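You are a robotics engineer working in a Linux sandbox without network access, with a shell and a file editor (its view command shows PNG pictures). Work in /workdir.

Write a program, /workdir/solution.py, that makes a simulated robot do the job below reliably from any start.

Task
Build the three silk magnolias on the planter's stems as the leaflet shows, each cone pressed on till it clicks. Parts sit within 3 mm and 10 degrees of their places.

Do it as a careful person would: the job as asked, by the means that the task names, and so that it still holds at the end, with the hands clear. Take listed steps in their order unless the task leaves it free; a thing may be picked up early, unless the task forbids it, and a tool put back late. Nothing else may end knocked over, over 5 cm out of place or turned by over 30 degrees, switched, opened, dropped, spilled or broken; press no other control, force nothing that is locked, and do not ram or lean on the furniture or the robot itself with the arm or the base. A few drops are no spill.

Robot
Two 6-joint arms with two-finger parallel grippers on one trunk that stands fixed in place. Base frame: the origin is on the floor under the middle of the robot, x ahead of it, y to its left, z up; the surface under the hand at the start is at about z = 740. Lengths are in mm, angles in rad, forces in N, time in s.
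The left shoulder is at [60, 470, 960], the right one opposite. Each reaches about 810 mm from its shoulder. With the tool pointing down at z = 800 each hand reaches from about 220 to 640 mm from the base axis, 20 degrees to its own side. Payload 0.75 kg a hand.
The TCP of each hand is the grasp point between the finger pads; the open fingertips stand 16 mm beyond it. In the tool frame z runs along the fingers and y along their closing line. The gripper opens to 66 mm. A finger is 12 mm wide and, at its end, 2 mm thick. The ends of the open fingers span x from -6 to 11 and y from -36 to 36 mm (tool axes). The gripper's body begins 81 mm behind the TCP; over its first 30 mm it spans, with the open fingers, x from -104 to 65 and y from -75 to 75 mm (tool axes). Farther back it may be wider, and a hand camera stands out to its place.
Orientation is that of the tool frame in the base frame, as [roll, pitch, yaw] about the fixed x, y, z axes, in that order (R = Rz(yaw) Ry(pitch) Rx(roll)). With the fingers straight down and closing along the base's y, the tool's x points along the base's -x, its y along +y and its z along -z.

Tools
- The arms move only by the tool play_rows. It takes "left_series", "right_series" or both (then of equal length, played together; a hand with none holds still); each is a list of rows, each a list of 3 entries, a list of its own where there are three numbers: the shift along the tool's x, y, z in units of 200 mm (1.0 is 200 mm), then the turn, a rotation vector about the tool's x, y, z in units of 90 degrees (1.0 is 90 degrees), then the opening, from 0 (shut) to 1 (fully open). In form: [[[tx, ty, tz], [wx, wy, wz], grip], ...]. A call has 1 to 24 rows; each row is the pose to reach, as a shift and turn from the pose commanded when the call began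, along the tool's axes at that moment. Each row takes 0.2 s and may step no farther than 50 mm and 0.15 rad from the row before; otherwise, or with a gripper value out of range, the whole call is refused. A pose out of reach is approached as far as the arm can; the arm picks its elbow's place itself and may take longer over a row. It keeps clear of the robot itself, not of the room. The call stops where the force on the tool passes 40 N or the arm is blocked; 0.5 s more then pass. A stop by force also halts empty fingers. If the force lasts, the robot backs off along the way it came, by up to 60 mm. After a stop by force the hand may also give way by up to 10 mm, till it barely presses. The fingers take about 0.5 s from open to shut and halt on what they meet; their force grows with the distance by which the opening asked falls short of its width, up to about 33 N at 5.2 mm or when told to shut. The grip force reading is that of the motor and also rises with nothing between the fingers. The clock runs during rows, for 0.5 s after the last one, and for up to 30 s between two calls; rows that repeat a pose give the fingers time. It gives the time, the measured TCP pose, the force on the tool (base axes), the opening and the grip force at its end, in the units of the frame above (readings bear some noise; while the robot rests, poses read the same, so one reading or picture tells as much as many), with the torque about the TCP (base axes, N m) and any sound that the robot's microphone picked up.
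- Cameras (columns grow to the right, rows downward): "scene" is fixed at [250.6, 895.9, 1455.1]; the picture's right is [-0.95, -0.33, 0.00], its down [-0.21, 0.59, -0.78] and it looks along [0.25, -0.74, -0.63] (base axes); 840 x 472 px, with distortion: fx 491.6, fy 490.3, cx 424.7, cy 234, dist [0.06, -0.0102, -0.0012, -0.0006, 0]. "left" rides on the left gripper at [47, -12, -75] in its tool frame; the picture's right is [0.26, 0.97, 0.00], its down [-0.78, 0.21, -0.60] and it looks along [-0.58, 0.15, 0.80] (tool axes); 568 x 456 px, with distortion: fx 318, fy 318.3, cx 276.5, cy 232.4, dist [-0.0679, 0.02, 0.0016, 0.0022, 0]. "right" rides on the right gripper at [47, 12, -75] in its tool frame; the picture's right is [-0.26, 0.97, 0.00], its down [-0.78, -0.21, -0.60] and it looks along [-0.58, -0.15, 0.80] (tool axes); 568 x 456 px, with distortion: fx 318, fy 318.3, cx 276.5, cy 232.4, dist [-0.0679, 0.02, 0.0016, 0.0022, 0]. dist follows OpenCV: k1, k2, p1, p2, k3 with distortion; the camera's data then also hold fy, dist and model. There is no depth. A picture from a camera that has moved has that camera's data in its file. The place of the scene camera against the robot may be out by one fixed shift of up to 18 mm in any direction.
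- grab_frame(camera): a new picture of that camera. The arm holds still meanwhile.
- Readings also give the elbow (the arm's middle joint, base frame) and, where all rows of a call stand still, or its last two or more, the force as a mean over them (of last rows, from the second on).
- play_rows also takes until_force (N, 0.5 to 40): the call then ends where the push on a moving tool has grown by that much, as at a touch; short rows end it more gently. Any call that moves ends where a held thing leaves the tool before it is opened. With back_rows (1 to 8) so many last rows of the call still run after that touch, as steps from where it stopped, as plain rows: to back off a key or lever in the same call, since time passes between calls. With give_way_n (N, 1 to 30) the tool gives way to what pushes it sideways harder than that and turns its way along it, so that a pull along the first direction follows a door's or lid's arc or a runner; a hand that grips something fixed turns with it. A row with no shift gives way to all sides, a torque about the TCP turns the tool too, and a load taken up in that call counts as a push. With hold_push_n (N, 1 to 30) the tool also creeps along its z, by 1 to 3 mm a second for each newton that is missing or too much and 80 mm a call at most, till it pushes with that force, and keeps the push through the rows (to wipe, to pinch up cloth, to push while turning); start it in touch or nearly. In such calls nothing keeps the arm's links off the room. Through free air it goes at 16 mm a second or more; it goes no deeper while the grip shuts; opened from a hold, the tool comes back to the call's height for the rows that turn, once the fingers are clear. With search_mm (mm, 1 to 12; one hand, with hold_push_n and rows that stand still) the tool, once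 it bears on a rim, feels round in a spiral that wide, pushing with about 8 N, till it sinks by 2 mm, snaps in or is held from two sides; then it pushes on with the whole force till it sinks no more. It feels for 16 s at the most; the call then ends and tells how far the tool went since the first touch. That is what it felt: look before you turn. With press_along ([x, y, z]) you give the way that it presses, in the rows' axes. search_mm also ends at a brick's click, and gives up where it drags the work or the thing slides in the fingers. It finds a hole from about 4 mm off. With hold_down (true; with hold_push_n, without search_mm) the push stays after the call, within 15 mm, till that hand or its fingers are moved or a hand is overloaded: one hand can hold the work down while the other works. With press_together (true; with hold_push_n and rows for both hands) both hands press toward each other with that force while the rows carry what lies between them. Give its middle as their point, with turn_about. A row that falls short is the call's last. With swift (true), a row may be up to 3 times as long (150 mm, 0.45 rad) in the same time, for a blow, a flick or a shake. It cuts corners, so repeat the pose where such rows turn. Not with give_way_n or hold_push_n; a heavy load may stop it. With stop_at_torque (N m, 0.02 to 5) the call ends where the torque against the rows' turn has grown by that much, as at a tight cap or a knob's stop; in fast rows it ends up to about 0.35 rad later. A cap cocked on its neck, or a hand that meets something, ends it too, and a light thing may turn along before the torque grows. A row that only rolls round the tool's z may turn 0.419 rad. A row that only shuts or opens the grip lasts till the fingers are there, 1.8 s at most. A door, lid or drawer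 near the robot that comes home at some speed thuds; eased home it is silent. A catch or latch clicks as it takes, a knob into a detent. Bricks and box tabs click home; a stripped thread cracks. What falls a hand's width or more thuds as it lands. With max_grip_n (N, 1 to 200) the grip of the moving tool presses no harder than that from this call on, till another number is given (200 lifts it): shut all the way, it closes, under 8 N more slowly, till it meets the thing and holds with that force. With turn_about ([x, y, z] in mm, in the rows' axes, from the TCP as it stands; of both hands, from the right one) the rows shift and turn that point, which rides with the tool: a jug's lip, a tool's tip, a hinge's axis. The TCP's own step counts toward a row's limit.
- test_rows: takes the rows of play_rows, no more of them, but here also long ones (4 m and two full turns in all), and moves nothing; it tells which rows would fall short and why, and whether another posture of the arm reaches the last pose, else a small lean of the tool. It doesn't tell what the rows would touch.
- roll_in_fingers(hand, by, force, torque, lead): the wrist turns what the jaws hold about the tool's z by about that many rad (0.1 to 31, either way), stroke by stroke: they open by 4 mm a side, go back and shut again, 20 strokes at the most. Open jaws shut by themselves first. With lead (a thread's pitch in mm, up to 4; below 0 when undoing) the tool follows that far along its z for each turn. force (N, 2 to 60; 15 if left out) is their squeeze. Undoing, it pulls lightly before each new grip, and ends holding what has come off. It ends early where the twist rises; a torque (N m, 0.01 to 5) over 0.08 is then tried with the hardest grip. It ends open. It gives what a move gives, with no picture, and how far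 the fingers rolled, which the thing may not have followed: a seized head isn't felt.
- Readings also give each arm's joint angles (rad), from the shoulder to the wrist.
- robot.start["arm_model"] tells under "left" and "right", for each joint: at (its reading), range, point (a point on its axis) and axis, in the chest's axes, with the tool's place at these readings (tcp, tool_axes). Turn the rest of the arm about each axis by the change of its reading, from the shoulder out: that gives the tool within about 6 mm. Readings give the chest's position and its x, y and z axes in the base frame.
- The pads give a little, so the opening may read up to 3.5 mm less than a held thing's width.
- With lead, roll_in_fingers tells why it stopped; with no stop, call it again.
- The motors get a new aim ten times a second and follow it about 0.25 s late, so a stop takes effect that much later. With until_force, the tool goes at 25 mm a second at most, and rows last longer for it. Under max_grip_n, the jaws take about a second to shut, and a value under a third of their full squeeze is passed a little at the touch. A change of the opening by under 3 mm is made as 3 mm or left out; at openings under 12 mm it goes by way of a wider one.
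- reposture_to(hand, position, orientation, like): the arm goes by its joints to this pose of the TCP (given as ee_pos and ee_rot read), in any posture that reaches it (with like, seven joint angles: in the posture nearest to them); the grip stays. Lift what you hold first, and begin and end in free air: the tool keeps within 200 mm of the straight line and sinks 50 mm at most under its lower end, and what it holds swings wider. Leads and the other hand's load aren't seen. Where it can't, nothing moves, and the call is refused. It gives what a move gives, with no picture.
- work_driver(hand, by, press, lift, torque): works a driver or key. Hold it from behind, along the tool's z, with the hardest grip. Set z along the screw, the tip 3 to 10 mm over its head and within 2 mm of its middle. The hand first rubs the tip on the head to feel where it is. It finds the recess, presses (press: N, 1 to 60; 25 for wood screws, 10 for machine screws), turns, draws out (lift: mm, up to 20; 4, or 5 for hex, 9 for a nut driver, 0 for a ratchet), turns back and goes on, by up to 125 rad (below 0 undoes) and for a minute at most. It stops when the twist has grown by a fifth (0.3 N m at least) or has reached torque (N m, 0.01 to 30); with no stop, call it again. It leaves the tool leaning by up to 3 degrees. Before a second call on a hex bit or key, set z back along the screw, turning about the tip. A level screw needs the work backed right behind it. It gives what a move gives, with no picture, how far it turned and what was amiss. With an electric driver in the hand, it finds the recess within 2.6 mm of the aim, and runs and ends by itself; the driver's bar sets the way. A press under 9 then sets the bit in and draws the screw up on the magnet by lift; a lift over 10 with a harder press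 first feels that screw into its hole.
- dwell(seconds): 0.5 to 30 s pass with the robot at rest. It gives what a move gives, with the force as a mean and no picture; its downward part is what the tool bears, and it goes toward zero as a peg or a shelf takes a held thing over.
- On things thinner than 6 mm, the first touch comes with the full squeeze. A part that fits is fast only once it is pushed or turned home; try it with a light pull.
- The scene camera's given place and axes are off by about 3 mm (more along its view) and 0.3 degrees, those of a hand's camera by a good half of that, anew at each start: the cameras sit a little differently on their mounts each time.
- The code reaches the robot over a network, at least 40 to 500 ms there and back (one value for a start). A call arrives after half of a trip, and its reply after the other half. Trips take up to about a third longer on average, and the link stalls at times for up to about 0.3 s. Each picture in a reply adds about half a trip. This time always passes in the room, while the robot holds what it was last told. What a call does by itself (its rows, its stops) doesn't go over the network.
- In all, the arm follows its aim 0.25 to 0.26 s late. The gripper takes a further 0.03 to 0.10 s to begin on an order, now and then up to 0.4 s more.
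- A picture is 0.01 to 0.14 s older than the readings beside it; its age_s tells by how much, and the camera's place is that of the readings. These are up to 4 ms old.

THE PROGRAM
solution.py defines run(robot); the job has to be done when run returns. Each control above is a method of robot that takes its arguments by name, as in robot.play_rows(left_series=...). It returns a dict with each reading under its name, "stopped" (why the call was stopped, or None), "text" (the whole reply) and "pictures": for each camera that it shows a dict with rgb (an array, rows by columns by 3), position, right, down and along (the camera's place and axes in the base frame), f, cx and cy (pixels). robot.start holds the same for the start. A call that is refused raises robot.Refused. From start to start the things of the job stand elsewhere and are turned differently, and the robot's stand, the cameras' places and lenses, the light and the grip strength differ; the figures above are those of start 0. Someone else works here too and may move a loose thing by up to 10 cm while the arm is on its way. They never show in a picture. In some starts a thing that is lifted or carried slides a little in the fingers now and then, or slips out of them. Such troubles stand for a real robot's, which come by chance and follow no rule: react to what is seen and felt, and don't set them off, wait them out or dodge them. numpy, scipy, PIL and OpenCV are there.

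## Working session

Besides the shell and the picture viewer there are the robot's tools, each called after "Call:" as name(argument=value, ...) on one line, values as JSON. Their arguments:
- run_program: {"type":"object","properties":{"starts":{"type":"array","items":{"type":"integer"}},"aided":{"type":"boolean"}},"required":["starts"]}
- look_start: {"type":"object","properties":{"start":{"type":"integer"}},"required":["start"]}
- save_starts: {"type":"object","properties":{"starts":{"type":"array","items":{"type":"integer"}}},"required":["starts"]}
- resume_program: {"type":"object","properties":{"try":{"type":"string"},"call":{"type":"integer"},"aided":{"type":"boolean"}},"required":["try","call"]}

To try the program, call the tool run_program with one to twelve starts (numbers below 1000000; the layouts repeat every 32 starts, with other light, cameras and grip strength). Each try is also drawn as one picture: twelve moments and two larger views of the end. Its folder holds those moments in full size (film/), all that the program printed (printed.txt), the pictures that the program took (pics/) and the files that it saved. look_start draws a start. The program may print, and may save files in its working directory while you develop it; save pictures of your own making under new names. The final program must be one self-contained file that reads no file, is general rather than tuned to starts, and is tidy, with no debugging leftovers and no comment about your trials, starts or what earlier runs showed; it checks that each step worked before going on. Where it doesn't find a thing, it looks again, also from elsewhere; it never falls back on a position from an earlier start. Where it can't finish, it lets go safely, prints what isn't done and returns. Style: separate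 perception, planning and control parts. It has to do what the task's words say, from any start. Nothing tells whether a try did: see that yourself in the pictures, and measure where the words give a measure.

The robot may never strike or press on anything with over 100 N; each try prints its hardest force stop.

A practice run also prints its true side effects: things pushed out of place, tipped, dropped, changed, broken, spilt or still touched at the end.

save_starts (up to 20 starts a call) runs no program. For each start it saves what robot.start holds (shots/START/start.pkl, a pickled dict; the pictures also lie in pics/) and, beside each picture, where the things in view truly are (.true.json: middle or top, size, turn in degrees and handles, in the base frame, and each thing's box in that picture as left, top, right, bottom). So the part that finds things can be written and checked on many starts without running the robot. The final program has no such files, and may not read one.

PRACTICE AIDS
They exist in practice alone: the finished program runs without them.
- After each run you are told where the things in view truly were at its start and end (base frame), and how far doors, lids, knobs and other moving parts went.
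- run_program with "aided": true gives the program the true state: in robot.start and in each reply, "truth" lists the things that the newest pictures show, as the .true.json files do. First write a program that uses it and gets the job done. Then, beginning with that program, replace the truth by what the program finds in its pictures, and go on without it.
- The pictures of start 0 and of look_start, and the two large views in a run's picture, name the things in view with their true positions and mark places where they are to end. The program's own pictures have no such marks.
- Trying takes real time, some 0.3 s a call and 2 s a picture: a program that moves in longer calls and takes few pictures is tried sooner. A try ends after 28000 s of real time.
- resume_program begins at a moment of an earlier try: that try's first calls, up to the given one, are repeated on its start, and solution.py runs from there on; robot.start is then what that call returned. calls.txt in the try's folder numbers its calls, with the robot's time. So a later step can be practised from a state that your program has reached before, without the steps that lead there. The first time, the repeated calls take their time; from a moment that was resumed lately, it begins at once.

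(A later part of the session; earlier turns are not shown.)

```bash
cd /workdir && ls -la . src exp && cat src/00_head.py src/10_kinematics.py src/20_camera.py
```

```text
.:
total 31484
drwxr-xr-x 10 agent agent     4096 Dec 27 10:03 .
drwxr-xr-x 22 root  root      4096 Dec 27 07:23 ..
-rw-r--r--  1 agent agent    47644 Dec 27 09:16 ba.pkl
-rw-r--r--  1 agent agent     3083 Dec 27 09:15 ba0.py
-rw-r--r--  1 agent agent      287 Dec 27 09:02 build.py
drwxr-xr-x  2 agent agent     4096 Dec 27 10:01 cache
-rw-r--r--  1 agent agent     1377 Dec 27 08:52 cal27.py
-rw-r--r--  1 agent agent     3082 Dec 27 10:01 dev.py
-rw-r--r--  1 agent agent     2604 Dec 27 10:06 draft.py
-rw-r--r--  1 agent agent     1180 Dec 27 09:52 draw.py
drwxr-xr-x  2 agent agent     4096 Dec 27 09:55 exp
-rw-r--r--  1 agent agent      993 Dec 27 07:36 kin_test.py
-rw-r--r--  1 agent agent      790 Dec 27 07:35 mm.py
-rw-r--r--  1 agent agent      460 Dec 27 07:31 mont.py
-rw-r--r--  1 agent agent     2237 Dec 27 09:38 o1.txt
-rw-r--r--  1 agent agent     2246 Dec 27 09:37 o2.txt
-rw-r--r--  1 agent agent    61303 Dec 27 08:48 obs.pkl
-rw-r--r--  1 agent agent   151306 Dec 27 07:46 obs7.pkl
-rw-r--r--  1 agent agent     1590 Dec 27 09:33 off.py
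drwxr-xr-x  2 agent agent     4096 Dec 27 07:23 pics
-rw-r--r--  1 agent agent     1716 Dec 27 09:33 plan_all.py
-rw-r--r--  1 agent agent      680 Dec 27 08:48 plot.py
drwxr-xr-x 27 agent agent     4096 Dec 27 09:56 runs
-rw-r--r--  1 agent agent 31763239 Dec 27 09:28 scenes.pkl
drwxr-xr-x 34 agent agent     4096 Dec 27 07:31 shots
-rw-r--r--  1 agent agent    63965 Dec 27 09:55 solution.py
drwxr-xr-x  2 agent agent     4096 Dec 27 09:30 src
drwxr-xr-x  3 agent agent     4096 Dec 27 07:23 start0
-rw-r--r--  1 agent agent      863 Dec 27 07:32 stats.py
-rw-r--r--  1 agent agent     1600 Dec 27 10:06 t.py
-rw-r--r--  1 agent agent      943 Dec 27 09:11 t10.py
-rw-r--r--  1 agent agent     1661 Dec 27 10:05 t2.py
-rw-r--r--  1 agent agent     1976 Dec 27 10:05 t3.py
-rw-r--r--  1 agent agent     1857 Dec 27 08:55 t4.py
-rw-r--r--  1 agent agent     2059 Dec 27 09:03 t5.py
-rw-r--r--  1 agent agent      991 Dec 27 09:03 t6.py
-rw-r--r--  1 agent agent     3130 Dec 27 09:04 t7.py
-rw-r--r--  1 agent agent      985 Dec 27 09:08 t8.py
-rw-r--r--  1 agent agent      964 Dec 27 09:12 t9.py
drwxr-xr-x  2 agent agent     4096 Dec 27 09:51 v

exp:
total 72
drwxr-xr-x  2 agent agent 4096 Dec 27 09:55 .
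drwxr-xr-x 10 agent agent 4096 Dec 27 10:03 ..
-rw-r--r--  1 agent agent 5863 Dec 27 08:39 base.py
-rw-r--r--  1 agent agent 2126 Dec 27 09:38 common.py
-rw-r--r--  1 agent agent  928 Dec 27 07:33 e1.py
-rw-r--r--  1 agent agent 2095 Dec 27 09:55 e10.py
-rw-r--r--  1 agent agent  922 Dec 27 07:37 e2.py
-rw-r--r--  1 agent agent  812 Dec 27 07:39 e3.py
-rw-r--r--  1 agent agent 1078 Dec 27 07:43 e4.py
-rw-r--r--  1 agent agent 1521 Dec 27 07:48 e5.py
-rw-r--r--  1 agent agent 1346 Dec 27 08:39 e6.py
-rw-r--r--  1 agent agent  591 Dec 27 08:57 e7.py
-rw-r--r--  1 agent agent 1779 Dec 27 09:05 e8.py
-rw-r--r--  1 agent agent 5074 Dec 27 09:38 e9.py
-rw-r--r--  1 agent agent 2419 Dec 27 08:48 holes.py
-rw-r--r--  1 agent agent  533 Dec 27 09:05 rec.py

src:
total 84
drwxr-xr-x  2 agent agent  4096 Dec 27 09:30 .
drwxr-xr-x 10 agent agent  4096 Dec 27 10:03 ..
-rw-r--r--  1 agent agent   321 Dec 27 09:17 00_head.py
-rw-r--r--  1 agent agent  5218 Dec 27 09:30 10_kinematics.py
-rw-r--r--  1 agent agent 13184 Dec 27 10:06 20_camera.py
-rw-r--r--  1 agent agent  7338 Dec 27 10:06 30_parts.py
-rw-r--r--  1 agent agent  3139 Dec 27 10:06 32_planter.py
-rw-r--r--  1 agent agent  2939 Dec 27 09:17 35_calibrate.py
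-rw-r--r--  1 agent agent  3992 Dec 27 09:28 40_scene.py
-rw-r--r--  1 agent agent 13771 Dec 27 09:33 50_plan.py
-rw-r--r--  1 agent agent  9597 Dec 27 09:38 60_arm.py
"""Builds the three silk magnolias on the planter's stems.

Lengths are in mm and angles in rad, in the robot's base frame.
"""
from dataclasses import dataclass, field

import cv2
import numpy as np
from scipy import ndimage
from scipy.cluster.hierarchy import fclusterdata
from scipy.spatial.transform import Rotation


# =============================================================================
# Geometry and kinematics
# =============================================================================

UP = np.array([0.0, 0.0, 1.0])
TABLE = 740.0
WORK_LOW, WORK_HIGH = (230.0, -520.0), (850.0, 620.0)     # the corners of the table area in reach
SIDES = ("left", "right")
SHOULDER = {"left": np.array([60.0, 470.0, 960.0]), "right": np.array([60.0, -470.0, 960.0])}
UPPER_ARM = np.array([59.55, 0.0, 300.0])
FOREARM = 300.0
HAND = 199.7
# The joint ranges that plans may use: inside the stops, and off the stretched elbow and wrist.
JOINT_LOW = np.array([-2.0, -1.6, 0.42, -2.7, 0.22, -2.95])
JOINT_HIGH = np.array([2.0, 1.2, 2.75, 2.7, 2.08, 2.95])
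deg = np.radians


def unit(v):
    return v / np.linalg.norm(v, axis=-1, keepdims=True)


def wrap(angle, period=2 * np.pi):
    return (angle + period / 2) % period - period / 2


def heading(angle):
    """The level unit vector(s) that point along this angle."""
    angle = np.asarray(angle, float)
    return np.stack([np.cos(angle), np.sin(angle), np.zeros_like(angle)], -1)


def bearing(v):
    return np.arctan2(v[..., 1], v[..., 0])


def rot_z(angle):
    c, s = np.cos(angle), np.sin(angle)
    out = np.zeros(np.shape(angle) + (3, 3))
    out[..., 0, 0], out[..., 0, 1], out[..., 1, 0], out[..., 1, 1], out[..., 2, 2] = c, -s, s, c, 1
    return out


def rot_y(angle):
    c, s = np.cos(angle), np.sin(angle)
    out = np.zeros(np.shape(angle) + (3, 3))
    out[..., 0, 0], out[..., 0, 2], out[..., 2, 0], out[..., 2, 2], out[..., 1, 1] = c, s, -s, c, 1
    return out


def rot_vec(v):
    return Rotation.from_rotvec(v).as_matrix()


def log_rot(matrix):
    return Rotation.from_matrix(matrix).as_rotvec()


def turn(matrix, v):
    """Applies rotation(s) to vector(s)."""
    return np.einsum("...ij,...j->...i", matrix, v)


def hand_axes(azimuth, tilt):
    """Tool axes with a level closing line, the camera on the `azimuth` side and the fingers
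    swung from straight down toward that side by `tilt` (so the camera is on top if tilt > 0)."""
    return rot_z(azimuth) @ rot_y(-np.asarray(tilt, float)) @ np.diag([1.0, -1.0, -1.0])


def joint_margin(q):
    """How far q lies inside the usable joint ranges (negative outside or out of reach)."""
    return np.nan_to_num(np.minimum(q - JOINT_LOW, JOINT_HIGH - q).min(-1), nan=-1.0)


class Chain:
    """The links of an arm whose shoulder has the given place and axes."""

    def __init__(self, shoulder, frame=np.eye(3)):
        self.shoulder, self.frame = shoulder, frame

    def links(self, q):
        """Elbow, wrist and tool position and the tool's axes for joint angles q (..., 6)."""
        q = np.asarray(q, float)
        axes = self.frame @ rot_z(q[..., 0]) @ rot_y(q[..., 1])
        elbow = self.shoulder + axes @ UPPER_ARM
        axes = axes @ rot_y(q[..., 2])
        wrist = elbow + FOREARM * axes[..., 2]
        axes = axes @ rot_z(q[..., 3]) @ rot_y(q[..., 4]) @ rot_z(q[..., 5])
        return elbow, wrist, wrist + HAND * axes[..., 2], axes

    def forward(self, q):
        return self.links(q)[2:]

    def inverse(self, position, axes):
        """Joint angles (elbow up, wrist bent down) for tool pose(s); NaN where out of reach."""
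        wrist = (position - HAND * axes[..., 2] - self.shoulder) @ self.frame
        upper = np.linalg.norm(UPPER_ARM)
        lean = np.arctan2(UPPER_ARM[0], UPPER_ARM[2])
        cosine = ((wrist ** 2).sum(-1) - upper ** 2 - FOREARM ** 2) / (2 * upper * FOREARM)
        bend = np.arccos(np.where(abs(cosine) <= 1, cosine, np.nan))
        waist = bearing(wrist)
        shoulder = (np.arctan2(np.hypot(wrist[..., 0], wrist[..., 1]), wrist[..., 2]) - lean
                    - np.arctan2(FOREARM * np.sin(bend), upper + FOREARM * np.cos(bend)))
        elbow = bend + lean
        rest = np.swapaxes(self.frame @ rot_z(waist) @ rot_y(shoulder + elbow), -1, -2) @ axes
        return np.stack([waist, shoulder, elbow, np.arctan2(rest[..., 1, 2], rest[..., 0, 2]),
                         np.arccos(np.clip(rest[..., 2, 2], -1, 1)),
                         np.arctan2(rest[..., 2, 1], -rest[..., 2, 0])], -1)

    def jacobian(self, q, point):
        """How a point that rides with the tool moves with each joint (3 x 6, mm per rad)."""
        elbow, wrist, _, axes = self.links(q)
        waist = self.frame @ rot_z(q[0])
        forearm = waist @ rot_y(q[1] + q[2])
        pivots = np.array([self.shoulder, self.shoulder, elbow, wrist, wrist, wrist])
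        hinges = np.array([waist[:, 2], waist[:, 1], waist[:, 1], forearm[:, 2],
                           (forearm @ rot_z(q[3]))[:, 1], axes[:, 2]])
        return np.cross(hinges, point - pivots).T

    def gravity_load(self, q):
        """The rough torque of the arm's own weight about each joint (N m)."""
        elbow, wrist, _, axes = self.links(q)
        masses = ((0.8, (self.shoulder + elbow) / 2, 2), (0.75, (elbow + wrist) / 2, 3),
                  (0.8, wrist + axes @ [-10.0, 0.0, 90.0], 6))
        load = np.zeros(6)
        for mass, centre, joints in masses:
            load[:joints] -= 9.81e-3 * mass * self.jacobian(q, centre)[2, :joints]
        return load

# =============================================================================
# Perception: cameras and their calibration
# =============================================================================

class Mount:
    """What is known of how an arm and its camera differ from what the readings say."""

    # How large the errors may be: joint offsets, camera shift and turn, shoulder shift and lean.
    LEEWAY = np.array([0.02, 0.008, 0.012, 0.04, 0.04, 0.04, 2, 2, 2.5, 0.003, 0.003, 0.002,
                       4, 3, 3, 0.005, 0.006])

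    def __init__(self, side, start):
        self.side = side
        self.nominal = Chain(SHOULDER[side])
        self.pairs = []
        self.cast = np.zeros(3)         # the camera's colour cast, as light, red and blue
        self.errors = np.zeros(len(self.LEEWAY))
        self.compare(start["pictures"][side], *read_pose(start, side))

    def compare(self, picture, position, axes):
        """Fits how the pose that comes with a picture relates to the pose read for the tool:
        by a part that rides with the tool (the seat) and a small one fixed in the room."""
        self.pairs.append((position, axes, np.array(picture["position"]), picture_axes(picture)))
        positions, tools, places, cameras = map(np.array, zip(*self.pairs))
        first = tools[0].T @ cameras[0]
        terms = np.concatenate([tools, np.broadcast_to(np.eye(3), tools.shape)], 2).reshape(-1, 6)
        solver = np.linalg.solve(terms.T @ terms + np.diag([0, 0, 0, 0.05, 0.05, 0.05]), terms.T)
        shift = solver @ (places - positions).ravel()
        twist = solver @ log_rot(cameras @ np.swapaxes(tools @ first, 1, 2)).ravel()
        self.given_place, self.room_shift = shift[:3], shift[3:]
        self.given_axes, self.room_turn = rot_vec(twist[:3]) @ first, rot_vec(twist[3:])

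    def reading_of(self, picture):
        """The joint readings at which a picture was taken."""
        axes = self.room_turn.T @ picture_axes(picture) @ self.given_axes.T
        place = picture["position"] - self.room_shift
        return self.nominal.inverse(place - axes @ self.given_place, axes)

    @property
    def offsets(self):
        return self.errors[:6]

    @property
    def place(self):
        return self.given_place + self.errors[6:9]

    @property
    def axes(self):
        return rot_vec(self.errors[9:12]) @ self.given_axes

    @property
    def chain(self):
        return Chain(SHOULDER[self.side] + self.errors[12:15], rot_vec([*self.errors[15:], 0.0]))

    def camera_pose(self, readings):
        position, axes = self.chain.forward(readings + self.offsets)
        return position + axes @ self.place, axes @ self.axes


def read_pose(reply, side):
    return (np.array(reply[side + "_ee_pos"], float),
            Rotation.from_euler("xyz", reply[side + "_ee_rot"]).as_matrix())


def picture_axes(picture):
    u, _, v = np.linalg.svd(np.array([picture["right"], picture["down"], picture["along"]]).T)
    return u @ v


class Camera:
    """A lens at a pose."""

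    def __init__(self, picture, origin=None, axes=None):
        self.origin = np.array(picture["position"], float) if origin is None else origin
        self.axes = picture_axes(picture) if axes is None else axes
        self.focal = np.array([picture["f"], picture.get("fy", picture["f"])])
        self.centre = np.array([picture["cx"], picture["cy"]])
        self.distortion = np.array(picture.get("dist", np.zeros(5)), float)
        self.size = np.array(picture["rgb"].shape[1::-1])

    def _distort(self, xy):
        k1, k2, p1, p2, k3 = self.distortion
        x, y = xy[..., 0], xy[..., 1]
        r2 = np.minimum(x * x + y * y, 3.0)
        gain = 1 + r2 * (k1 + r2 * (k2 + r2 * k3))
        return np.stack([x * gain + 2 * p1 * x * y + p2 * (r2 + 2 * x * x),
                         y * gain + p1 * (r2 + 2 * y * y) + 2 * p2 * x * y], -1)

    def project(self, points):
        local = (points - self.origin) @ self.axes
        return self._distort(local[..., :2] / np.maximum(local[..., 2:], 1e-3)) * self.focal + self.centre

    def ray(self, pixels):
        seen = (np.asarray(pixels, float) - self.centre) / self.focal
        xy = seen.copy()
        for _ in range(8):
            xy += seen - self._distort(xy)
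        return unit(np.concatenate([xy, np.ones_like(xy[..., :1])], -1) @ self.axes.T)

    def at_height(self, pixels, z):
        ray = self.ray(pixels)
        return self.origin + ray * ((z - self.origin[2]) / ray[..., 2])[..., None]

    def frames(self, pixels, margin=2):
        return ((pixels >= margin) & (pixels <= self.size - 1 - margin)).all(-1)


class View:
    """A picture of a hand camera."""

    # The corners of one finger in tool axes, with y counted from its inner face.
    FINGER = np.array([[7, 0, 16.5], [-6.5, 0, 16.5], [7, 3, 16.5], [-22.5, 7, -59], [16, 4, -30],
                       [26, 8, -45], [-17.5, 53, -60], [18, 34, -36], [22, 48, -60]])

    def __init__(self, picture, mount, opening):
        self.picture, self.mount = picture, mount
        self.image = cv2.GaussianBlur(np.asarray(picture["rgb"], np.float32), (0, 0), 0.6)
        self.locate()
        fingers = np.zeros(self.image.shape[:2], np.uint8)
        own = Camera(picture, mount.place, mount.axes)
        for sign in (1, -1):
            corners = own.project((self.FINGER + [0, opening / 2, 0]) * [1, sign, 1])
            cv2.fillConvexPoly(fingers, cv2.convexHull(corners.astype(np.int32)), 1)
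        near = cv2.dilate(fingers, np.ones((13, 13), np.uint8)) > 0
        dark = near & (self.image.max(2) < 70) & (np.ptp(self.image, axis=2) < 14) & (opening > 30)
        covered = cv2.erode(fingers, np.ones((9, 9), np.uint8)) | dark
        self.image[cv2.dilate(covered, np.ones((3, 3), np.uint8)) > 0] = np.nan

    def locate(self):
        """Works out the camera's pose under the present calibration."""
        self.reading = self.mount.reading_of(self.picture)
        self.hand = self.mount.chain.forward(self.reading + self.mount.offsets)
        self.camera = Camera(self.picture, *self.mount.camera_pose(self.reading))

    def rgb_at(self, pixels):
        """The colours at pixels (..., 2); NaN outside the picture and on the fingers."""
        flat = pixels.reshape(-1, 2).astype(np.float32)
        rows = np.resize(flat, (len(flat) // 256 + 1, 256, 2))
        out = cv2.remap(self.image, rows, None, cv2.INTER_LINEAR,
                        borderMode=cv2.BORDER_CONSTANT, borderValue=(np.nan,) * 3)
        return out.reshape(-1, 3)[:len(flat)].reshape(pixels.shape[:-1] + (3,))

    def tints(self, points):
        """Light, redness and blueness (three arrays) where points (..., 3) show."""
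        return np.moveaxis(to_tints(self.rgb_at(self.camera.project(points))) - self.mount.cast, -1, 0)

    def scale(self, point):
        """Pixels per mm at a point."""
        return self.camera.focal[0] / np.linalg.norm(point - self.camera.origin)

    def facing(self, points):
        """The distance to points and how steeply the camera looks down on them (0 to 1)."""
        line = self.camera.origin - points
        distance = np.linalg.norm(line, axis=-1)
        return distance, line[..., 2] / distance


def to_tints(rgb):
    logs = np.log(rgb + 6)
    return np.stack([logs[..., 1], logs[..., 0] - logs[..., 1], logs[..., 2] - logs[..., 1]], -1)


WOOD = np.array([0.29, -0.39])      # redness and blueness of the table under neutral light


def balance_colours(mount, views):
    """Takes the camera's colour cast from the table, the commonest colour in its pictures."""
    tints = np.concatenate([to_tints(view.image[::3, ::3]).reshape(-1, 3) for view in views])
    tints = tints[tints[:, 0] > 3.9, 1:]
    centre = WOOD
    for reach in (0.2, 0.14, 0.1, 0.07, 0.07):
        centre = np.median(tints[np.linalg.norm(tints - centre, axis=1) < reach], axis=0)
    mount.cast[1:] = centre - WOOD


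def is_wood(tints):
    return (abs(tints[1] - WOOD[0]) < 0.11) & (abs(tints[2] - WOOD[1] + 0.02) < 0.17)


def is_green(tints):
    return (tints[1] < 0.04) & (tints[1] + tints[2] < -0.42)


def is_cream(tints):
    return (tints[1] < 0.17) & (tints[1] > -0.06) & (tints[2] > -0.5) & (tints[0] > 4.1)


def is_pink(tints):
    return (tints[1] > 0.2) & (tints[2] > -0.14)


def is_yellow(tints):
    return (tints[1] > 0.08) & (tints[1] < 0.42) & (tints[2] < -0.68)


def darkness(rgb):
    return -rgb.mean(-1)


def greenness(rgb):
    return to_tints(rgb) @ [0, -40, -12]


def circle(count):
    return heading(np.arange(count) * 2 * np.pi / count)


def level_grid(low, high, step, z):
    xs, ys = np.arange(low[0], high[0], step), np.arange(low[1], high[1], step)
    return np.stack(np.meshgrid(xs, ys, [z], indexing="ij"), -1)[:, :, 0]


def lathe(profile, count=20):
    """The points of a body of revolution about z, from (radius, height) pairs."""
    return np.concatenate([circle(count) * radius + UP * z for radius, z in profile])


@dataclass
class Outline:
    """A convex body to be matched with edges in pictures."""
    cloud: np.ndarray
    contrast: object = None         # colours -> a value that is higher inside; None for any edge
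    shown: object = None            # (view, points) -> which of the points can be seen


def trace_outline(view, outline, reach, spacing):
    """Seeks edges across a body's outline.

    Returns how to blend the cloud's points into the places that were tried, the outline's
    normals there, the edges' offsets in pixels and their strengths (0 if none, NaN if hidden)."""
    pixels = view.camera.project(outline.cloud)
    hull = cv2.convexHull(pixels.astype(np.float32), returnPoints=False)[:, 0]
    after = np.roll(hull, -1)
    sides = pixels[after] - pixels[hull]
    lengths = np.linalg.norm(sides, axis=1) + 1e-9
    ends = np.cumsum(lengths)
    count = int(np.clip(ends[-1] / spacing, 24, 160))
    along = (np.arange(count) + 0.5) * ends[-1] / count
    side = np.searchsorted(ends, along)
    share = 1 - (ends[side] - along) / lengths[side]
    blend = np.zeros((count, len(pixels)))
    blend[np.arange(count), hull[side]] += 1 - share
    blend[np.arange(count), after[side]] += share
    points = blend @ outline.cloud
    normals = (sides / lengths[:, None])[side] @ [[0, -1], [1, 0]]
    steps = np.arange(-reach - 1, reach + 1.01, 0.5)
    rgb = view.rgb_at(view.camera.project(points)[:, None] + normals[:, None] * steps[:, None])
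    if outline.contrast is None:
        drop = np.linalg.norm(rgb[:, :-2] - rgb[:, 2:], axis=2)
    else:
        drop = outline.contrast(rgb[:, :-2]) - outline.contrast(rgb[:, 2:])
    hidden = np.isnan(drop).any(1)
    if outline.shown is not None:
        hidden |= ~outline.shown(view, points)
    drop, steps = np.nan_to_num(drop), steps[1:-1]
    best = np.argmax(drop[:, 1:-1] * np.exp(-0.3 * (steps[1:-1] / reach) ** 2), axis=1) + 1
    low, top, high = (drop[np.arange(count), best + k] for k in (-1, 0, 1))
    offsets = steps[best] + 0.25 * np.clip((low - high) / np.minimum(low + high - 2 * top, -1e-6), -1, 1)
    strengths = np.where((top >= low) & (top >= high), np.maximum(top, 0), 0)
    return blend, normals, offsets, np.where(hidden, np.nan, strengths)


@dataclass
class Fit:
    values: np.ndarray
    spread: np.ndarray      # the values' rough standard errors
    found: float            # how many of the places tried have an edge on the outline
    tried: int

    @property
    def share(self):
        return self.found / max(self.tried, 1)


def fit_outlines(views, model, guess, leeway, reaches=(3, 2, 2), spacing=3.0, edge=6.0):
    """Adjusts the values of model(values) -> [Outline] till the outlines lie on edges."""
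    values, leeway = np.array(guess, float), np.array(leeway, float)
    for reach in reaches:
        outlines = model(values)
        nudged = [model(values + step) for step in np.diag(leeway * 1e-3)]
        slopes, offsets, strengths = [], [], []
        for view in views:
            for k, outline in enumerate(outlines):
                blend, normals, offset, strength = trace_outline(view, outline, reach, spacing)
                clouds = np.array([outline.cloud] + [other[k].cloud for other in nudged])
                moved = (view.camera.project(blend @ clouds) * normals).sum(2)
                slopes.append((moved[1:] - moved[0]).T * 1e3)
                offsets.append(offset)
                strengths.append(strength)
        slopes, offsets, strengths = map(np.concatenate, (slopes, offsets, strengths))
        trust = np.nan_to_num(strengths ** 2 / (strengths ** 2 + edge ** 2))
        step = np.zeros(len(values))
        for tolerance in (reach / 2, reach / 4, 0.5, 0.5):
            weights = trust / (1 + ((offsets - slopes @ step) / tolerance) ** 2) ** 1.5
            normal = (slopes.T * weights) @ slopes + np.eye(len(values))
            step = np.linalg.solve(normal, (slopes.T * weights) @ offsets + (guess - values) / leeway)
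        values = values + step * leeway
    on_edge = (abs(offsets - slopes @ step) < 1) & (strengths > edge)
    return Fit(values, np.sqrt(np.diag(np.linalg.inv(normal))) * leeway,
               on_edge.sum(), np.isfinite(strengths).sum())
```

```bash
cd /workdir && cat src/30_parts.py src/32_planter.py src/35_calibrate.py
```

```text
# =============================================================================
# Perception: the parts
# =============================================================================

@dataclass(frozen=True)
class Kind:
    name: str
    radius: float       # of the whole part, seen from above
    height: float       # of the whole part as it lies on the table
    hub: float          # the length of its hub, which is what it adds to a stem
    width: float        # between the fingers
    tips: float         # how high over the table the fingertips stay when they take it
    lobes: int          # its leaves or petals
    notch: float = 0.0  # the radius between two lobes
    brim: float = 0.0   # the height of the lobes' outline


LEAF = Kind("leaf pair", 59.0, 12.0, 12.0, 13.0, 4.5, 2, 12.0, 5.0)
WIDE = Kind("wide petal ring", 55.0, 23.0, 12.0, 13.0, 4.5, 6, 44.0, 20.0)
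NARROW = Kind("narrow petal ring", 41.0, 32.0, 12.0, 13.0, 4.5, 6, 31.0, 25.0)
STAMEN = Kind("stamen ring", 12.0, 10.0, 10.0, 22.0, 2.0, 0)
CONE = Kind("cone", 13.0, 16.0, 24.0, 15.5, 1.5, 0)
LAYERS = (LEAF, WIDE, NARROW, STAMEN, CONE)
HOLE_RADIUS = 3.6
CONE_BODY = lathe([(8.0, 0), (7.9, 12), (7.2, 16), (6.0, 19), (4.25, 21.5), (2.6, 23.2), (0.7, 24)])
CONE_REST = deg(92)         # a cone's lean from upright as it lies


@dataclass(eq=False)
class Part:
    kind: Kind
    pink: bool
    origin: np.ndarray      # the lower mouth of its hole
    axes: np.ndarray        # z runs up its hole, x to the tip of a leaf or petal

    @classmethod
    def lying(cls, kind, pink, middle, yaw):
        if kind is not CONE:
            return cls(kind, pink, np.array([*middle[:2], TABLE]), rot_z(yaw))
        axes = rot_z(yaw) @ rot_y(CONE_REST)
        return cls(kind, pink, np.array([*middle[:2], TABLE + 8]) - 12 * axes[:, 2], axes)

    @property
    def middle(self):
        return self.origin + self.axes[:, 2] * self.kind.hub / 2

    @property
    def yaw(self):
        return bearing(self.axes[:, 2 if self.kind is CONE else 0])

    @property
    def sort(self):
        return self.kind, self.pink

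    def __str__(self):
        return ("pink " if self.pink else "") + self.kind.name


@dataclass(eq=False)
class Hole:
    """The hole in a part's hub, as one picture shows it."""
    view: View
    pixel: np.ndarray
    kind: Kind
    pink: bool

    @property
    def place(self):
        return self.view.camera.at_height(self.pixel, TABLE + self.kind.hub)


def fit_hole(view, centre, axes=np.eye(3)):
    """The middle of a hub's hole near `centre`, in the plane of the hub's top, or None."""
    rim = circle(32)
    fit = fit_outlines([view], lambda v: [Outline(centre + (rim * v[2] + [v[0], v[1], 0]) @ axes.T, darkness)],
                       [0, 0, HOLE_RADIUS], [3, 3, 1], reaches=(2.5, 2, 1.5), spacing=2.0)
    if fit.share < 0.7 or fit.tried < 18 or not 2.7 < fit.values[2] < 4.4:
        return None
    return centre + axes @ [fit.values[0], fit.values[1], 0]


def name_hub(view, centre):
    """Tells from the colours round a hole which part it belongs to: (kind, is it pink) or None."""
    def share(test, radius, rise):
        tints = view.tints(centre + circle(48) * radius + UP * rise)
        seen = np.isfinite(tints[0])
        return test(tints)[seen].mean() if seen.sum() >= 14 else np.nan

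    if share(is_yellow, 5.5, 0) > 0.7:
        return (STAMEN, False) if share(is_yellow, 22, -10) < 0.3 else None
    if not share(lambda t: (t[1] < 0.13) & (t[2] < -0.24), 5.1, 0) > 0.6:
        return None
    for test, pink in ((is_pink, True), (is_cream, False)):
        if share(test, 22, -5) > 0.75:
            wide, narrow = share(test, 45, 2), share(test, 45, 20)
            if wide > 0.8:
                return (WIDE, pink) if share(test, 64, 8) < 0.5 else None
            return (NARROW, pink) if narrow < 0.3 and wide < 0.6 else None
    leafy = 0.08 < share(is_green, 38, -6) < 0.5 and share(is_wood, 22, -12) > 0.25
    return (LEAF, False) if leafy else None


def find_holes(view, low=WORK_LOW, high=WORK_HIGH):
    """All hub holes that a picture shows on the table between two corners."""
    grid = level_grid(low, high, 1.0, TABLE + 11.5)
    light = cv2.GaussianBlur(view.tints(grid)[0], (5, 5), 0.7)
    ring = np.min([np.roll(light, step, (0, 1)) for step in np.round(circle(12)[:, :2] * 5.1).astype(int)], 0)
    depth = np.nan_to_num(ring - light)
    holes = []
    for centre in grid[(depth > 0.4) & (depth == ndimage.maximum_filter(depth, 7))]:
        distance, steepness = view.facing(centre)
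        centre = fit_hole(view, centre) if distance < 540 and steepness > 0.66 else None
        named = None if centre is None else name_hub(view, centre)
        if named:
            holes.append(Hole(view, view.camera.project(centre), *named))
    return holes


def find_turn(views, part):
    """How far the lobes that the pictures show are turned about the part's z from its x,
    and how well they match the outline (1 at best)."""
    kind = part.kind
    angles = np.arange(360) * np.pi / 180
    radii = np.linspace(max(kind.notch - 2, 24), kind.radius + 2, 12)[:, None]
    points = part.origin + (radii[..., None] * heading(angles) + UP * kind.brim) @ part.axes.T
    test = is_green if kind is LEAF else is_pink if part.pink else is_cream
    votes = np.array([np.where(np.isfinite(tints[0]), 2.0 * test(tints) - 1, 0)
                      for tints in (view.tints(points) for view in views)])
    across = wrap(angles, 2 * np.pi / kind.lobes) / min(np.pi / kind.lobes, deg(25 if kind is LEAF else 30))
    edge = kind.notch + (kind.radius - kind.notch) * np.sqrt(np.maximum(1 - across ** 2, 0))
    pattern = np.tanh((edge - radii) / 2)
    match = np.fft.irfft(np.fft.rfft(votes.sum(0)) * np.conj(np.fft.rfft(pattern))).sum(0)
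    match = ndimage.gaussian_filter1d(match, 1.5, mode="wrap")
    return wrap(angles[np.argmax(match)], 2 * np.pi / kind.lobes), match.max() / max(abs(votes).sum(), 1200)


def find_green_spots(view, low=WORK_LOW, high=WORK_HIGH):
    """Where a picture shows something green of a cone's size on the bare table."""
    grid = level_grid(low, high, 1.5, TABLE + 8)
    labels, _ = ndimage.label(ndimage.binary_opening(is_green(view.tints(grid)), iterations=2))
    spots = []
    for k, box in enumerate(ndimage.find_objects(labels)):
        cells = grid[box][labels[box] == k + 1]
        middle = cells.mean(0)
        distance, steepness = view.facing(middle)
        around = view.tints(middle + circle(24) * 19)
        if (80 < len(cells) < 290 and np.linalg.norm(cells - middle, axis=1).max() < 19
                and distance < 540 and steepness > 0.62
                and is_wood(around).mean() > 0.45 and is_green(around).mean() < 0.1):
            spots.append(middle)
    return spots


def fit_cone(views, middle):
    """The lying cone near `middle`, or None."""
    def model(values):
        cone = Part.lying(CONE, False, values, values[2])
        return [Outline(cone.origin + CONE_BODY @ cone.axes.T, greenness)]

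    fits = [fit_outlines(views, model, [*middle[:2], yaw], [3, 3, 0.6], (5, 3, 2, 2), 2.0, 3.0)
            for yaw in np.arange(6) * np.pi / 3]
    best = max(fits, key=lambda fit: fit.found)
    return Part.lying(CONE, False, best.values, best.values[2]) if best.share > 0.55 and best.found > 15 else None


# =============================================================================
# Perception: the planter
# =============================================================================

STEMS = (-1, 0, 1)


@dataclass
class Planter:
    """Its place and turn, and the parts on each of its stems."""
    pose: np.ndarray        # x, y, yaw
    stacks: dict = field(default_factory=lambda: {stem: [] for stem in STEMS})

    BOX = (140.0, 42.5, 57.0)       # half length, half width, height
    SOIL = (131.9, 34.35, 56.2)
    PIN_LENGTH = 55.0

    def collar(self, stem):
        return (np.array([*self.pose[:2], TABLE + (115.0 if stem else 160.0)])
                + 124.0 * stem * heading(self.pose[2]))

    def tip(self, stem):
        return self.collar(stem) + UP * self.PIN_LENGTH

    def seat(self, stem):
        """Where the next part on this stem comes to rest."""
        return self.collar(stem) + UP * sum(part.kind.hub for part in self.stacks[stem])

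    def pin_outline(self, stem, shift=(0.0, 0.0)):
        bare = self.tip(stem)[2] - self.seat(stem)[2] - 1
        return Outline(self.tip(stem) + [*shift, 0] + lathe([(3.0, -bare), (3.0, -2.6), (1.9, 0.0)]))

    def soil_outline(self):
        corners = np.array([[1, 1, 1], [1, -1, 1], [-1, -1, 1], [-1, 1, 1]]) * self.SOIL
        return Outline([*self.pose[:2], TABLE] + corners @ rot_z(self.pose[2]).T, darkness, self.shows)

    def shows(self, view, points):
        """Which points the flowers leave in view."""
        clear = np.ones(points.shape[:-1], bool)
        for stem, stack in self.stacks.items():
            if stack:
                middle = self.collar(stem) + UP * 25
                rays = unit(points - view.camera.origin)
                clear &= np.linalg.norm(np.cross(rays, middle - view.camera.origin), axis=-1) > 55
        return clear

    def fit(self, views, reaches):
        """Fits the pose to the edges of the soil."""
        return fit_outlines(views, lambda pose: [Planter(pose, self.stacks).soil_outline()],
                            self.pose, [10, 10, 0.1], reaches)

    def fit_pin(self, views, stem):
        """Fits how far a stem's pin stands from where it is expected."""
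        return fit_outlines(views, lambda shift: [self.pin_outline(stem, shift)], [0, 0], [3, 3],
                            (6, 4, 3, 2), 2.0, 5.0)


def seek_planter(views):
    """The rough pose (x, y, yaw) of the oblong of dark soil."""
    step = 4.0
    grid = level_grid(WORK_LOW, WORK_HIGH, step, TABLE + Planter.SOIL[2])
    tints = np.stack([view.tints(grid) for view in views], 1)
    soil = (is_green(tints).sum(0) - is_wood(tints).sum(0)) / (np.isfinite(tints[0]).sum(0) + 0.5)
    cells = level_grid((-144, -144), (145, 145), step, 0.0)
    best = (-np.inf, None)
    for yaw in deg(np.arange(0, 180, 3)):
        inside = (abs(cells @ rot_z(yaw))[..., :2] < Planter.SOIL[:2]).all(-1)
        score = cv2.filter2D(soil, -1, inside / inside.sum(), borderType=cv2.BORDER_CONSTANT)
        if score.max() > best[0]:
            best = score.max(), np.array([*grid.reshape(-1, 3)[np.argmax(score), :2], yaw])
    return best[1]


# =============================================================================
# Perception: calibrating the arms on the holes that they see
# =============================================================================

def adjust(mounts, groups, tolerance=0.5):
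    """Fits the arms' errors so that all sightings in a group meet in one point over the table."""
    holes = [hole for group in groups for hole in group]
    index = np.repeat(np.arange(len(groups)), [len(group) for group in groups])
    points = np.array([np.mean([hole.place for hole in group], axis=0) for group in groups])
    readings = np.array([hole.view.reading for hole in holes])
    rays = np.array([hole.view.camera.ray(hole.pixel) @ hole.view.camera.axes for hole in holes])
    owned = [np.array([hole.view.mount is mount for hole in holes]) for mount in mounts]
    size = len(Mount.LEEWAY)
    leeway = np.r_[np.tile(Mount.LEEWAY, len(mounts)), np.full(2 * len(groups), 100.0)]

    def misses(shift=0.0):
        local = np.zeros((len(holes), 3))
        for mount, own in zip(mounts, owned):
            origins, axes = mount.camera_pose(readings[own])
            local[own] = turn(np.swapaxes(axes, 1, 2), points[index[own]] + shift - origins)
        return 318 * (local[:, :2] / local[:, 2:] - rays[:, :2] / rays[:, 2:])

    for _ in range(3):
        miss = misses()
        slopes = np.zeros((len(holes), 2, len(leeway)))
        for k in range(size * len(mounts)):
            errors = mounts[k // size].errors
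            errors[k % size] += 1e-3 * leeway[k]
            slopes[:, :, k] = (misses() - miss) * 1e3
            errors[k % size] -= 1e-3 * leeway[k]
        for k in range(2):
            columns = size * len(mounts) + 2 * index + k
            slopes[np.arange(len(holes)), :, columns] = (misses(0.1 * np.eye(3)[k]) - miss) * 1e3
        weights = 12 / tolerance / (1 + (miss ** 2).sum(1) / tolerance ** 2)
        values = np.r_[np.ravel([mount.errors for mount in mounts]), np.zeros(2 * len(groups))] / leeway
        slopes, weights = slopes.reshape(-1, len(leeway)), np.repeat(weights, 2)
        step = -leeway * np.linalg.solve((slopes.T * weights) @ slopes + np.eye(len(leeway)),
                                         (slopes.T * weights) @ miss.ravel() + values)
        for k, mount in enumerate(mounts):
            mount.errors += step[k * size:(k + 1) * size]
        points[:, :2] += step[size * len(mounts):].reshape(-1, 2)
    return np.linalg.norm(misses(), axis=1)


def group_holes(holes, gate):
    """Sorts sightings into groups that seem to show the same part."""
    sorts = {sort: 1000.0 * k for k, sort in enumerate({(h.kind, h.pink) for h in holes})}
    keys = [[*hole.place[:2], sorts[hole.kind, hole.pink]] for hole in holes]
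    labels = fclusterdata(keys, gate, "distance", method="average")
    return [[hole for hole, own in zip(holes, labels) if own == label] for label in np.unique(labels)]
```

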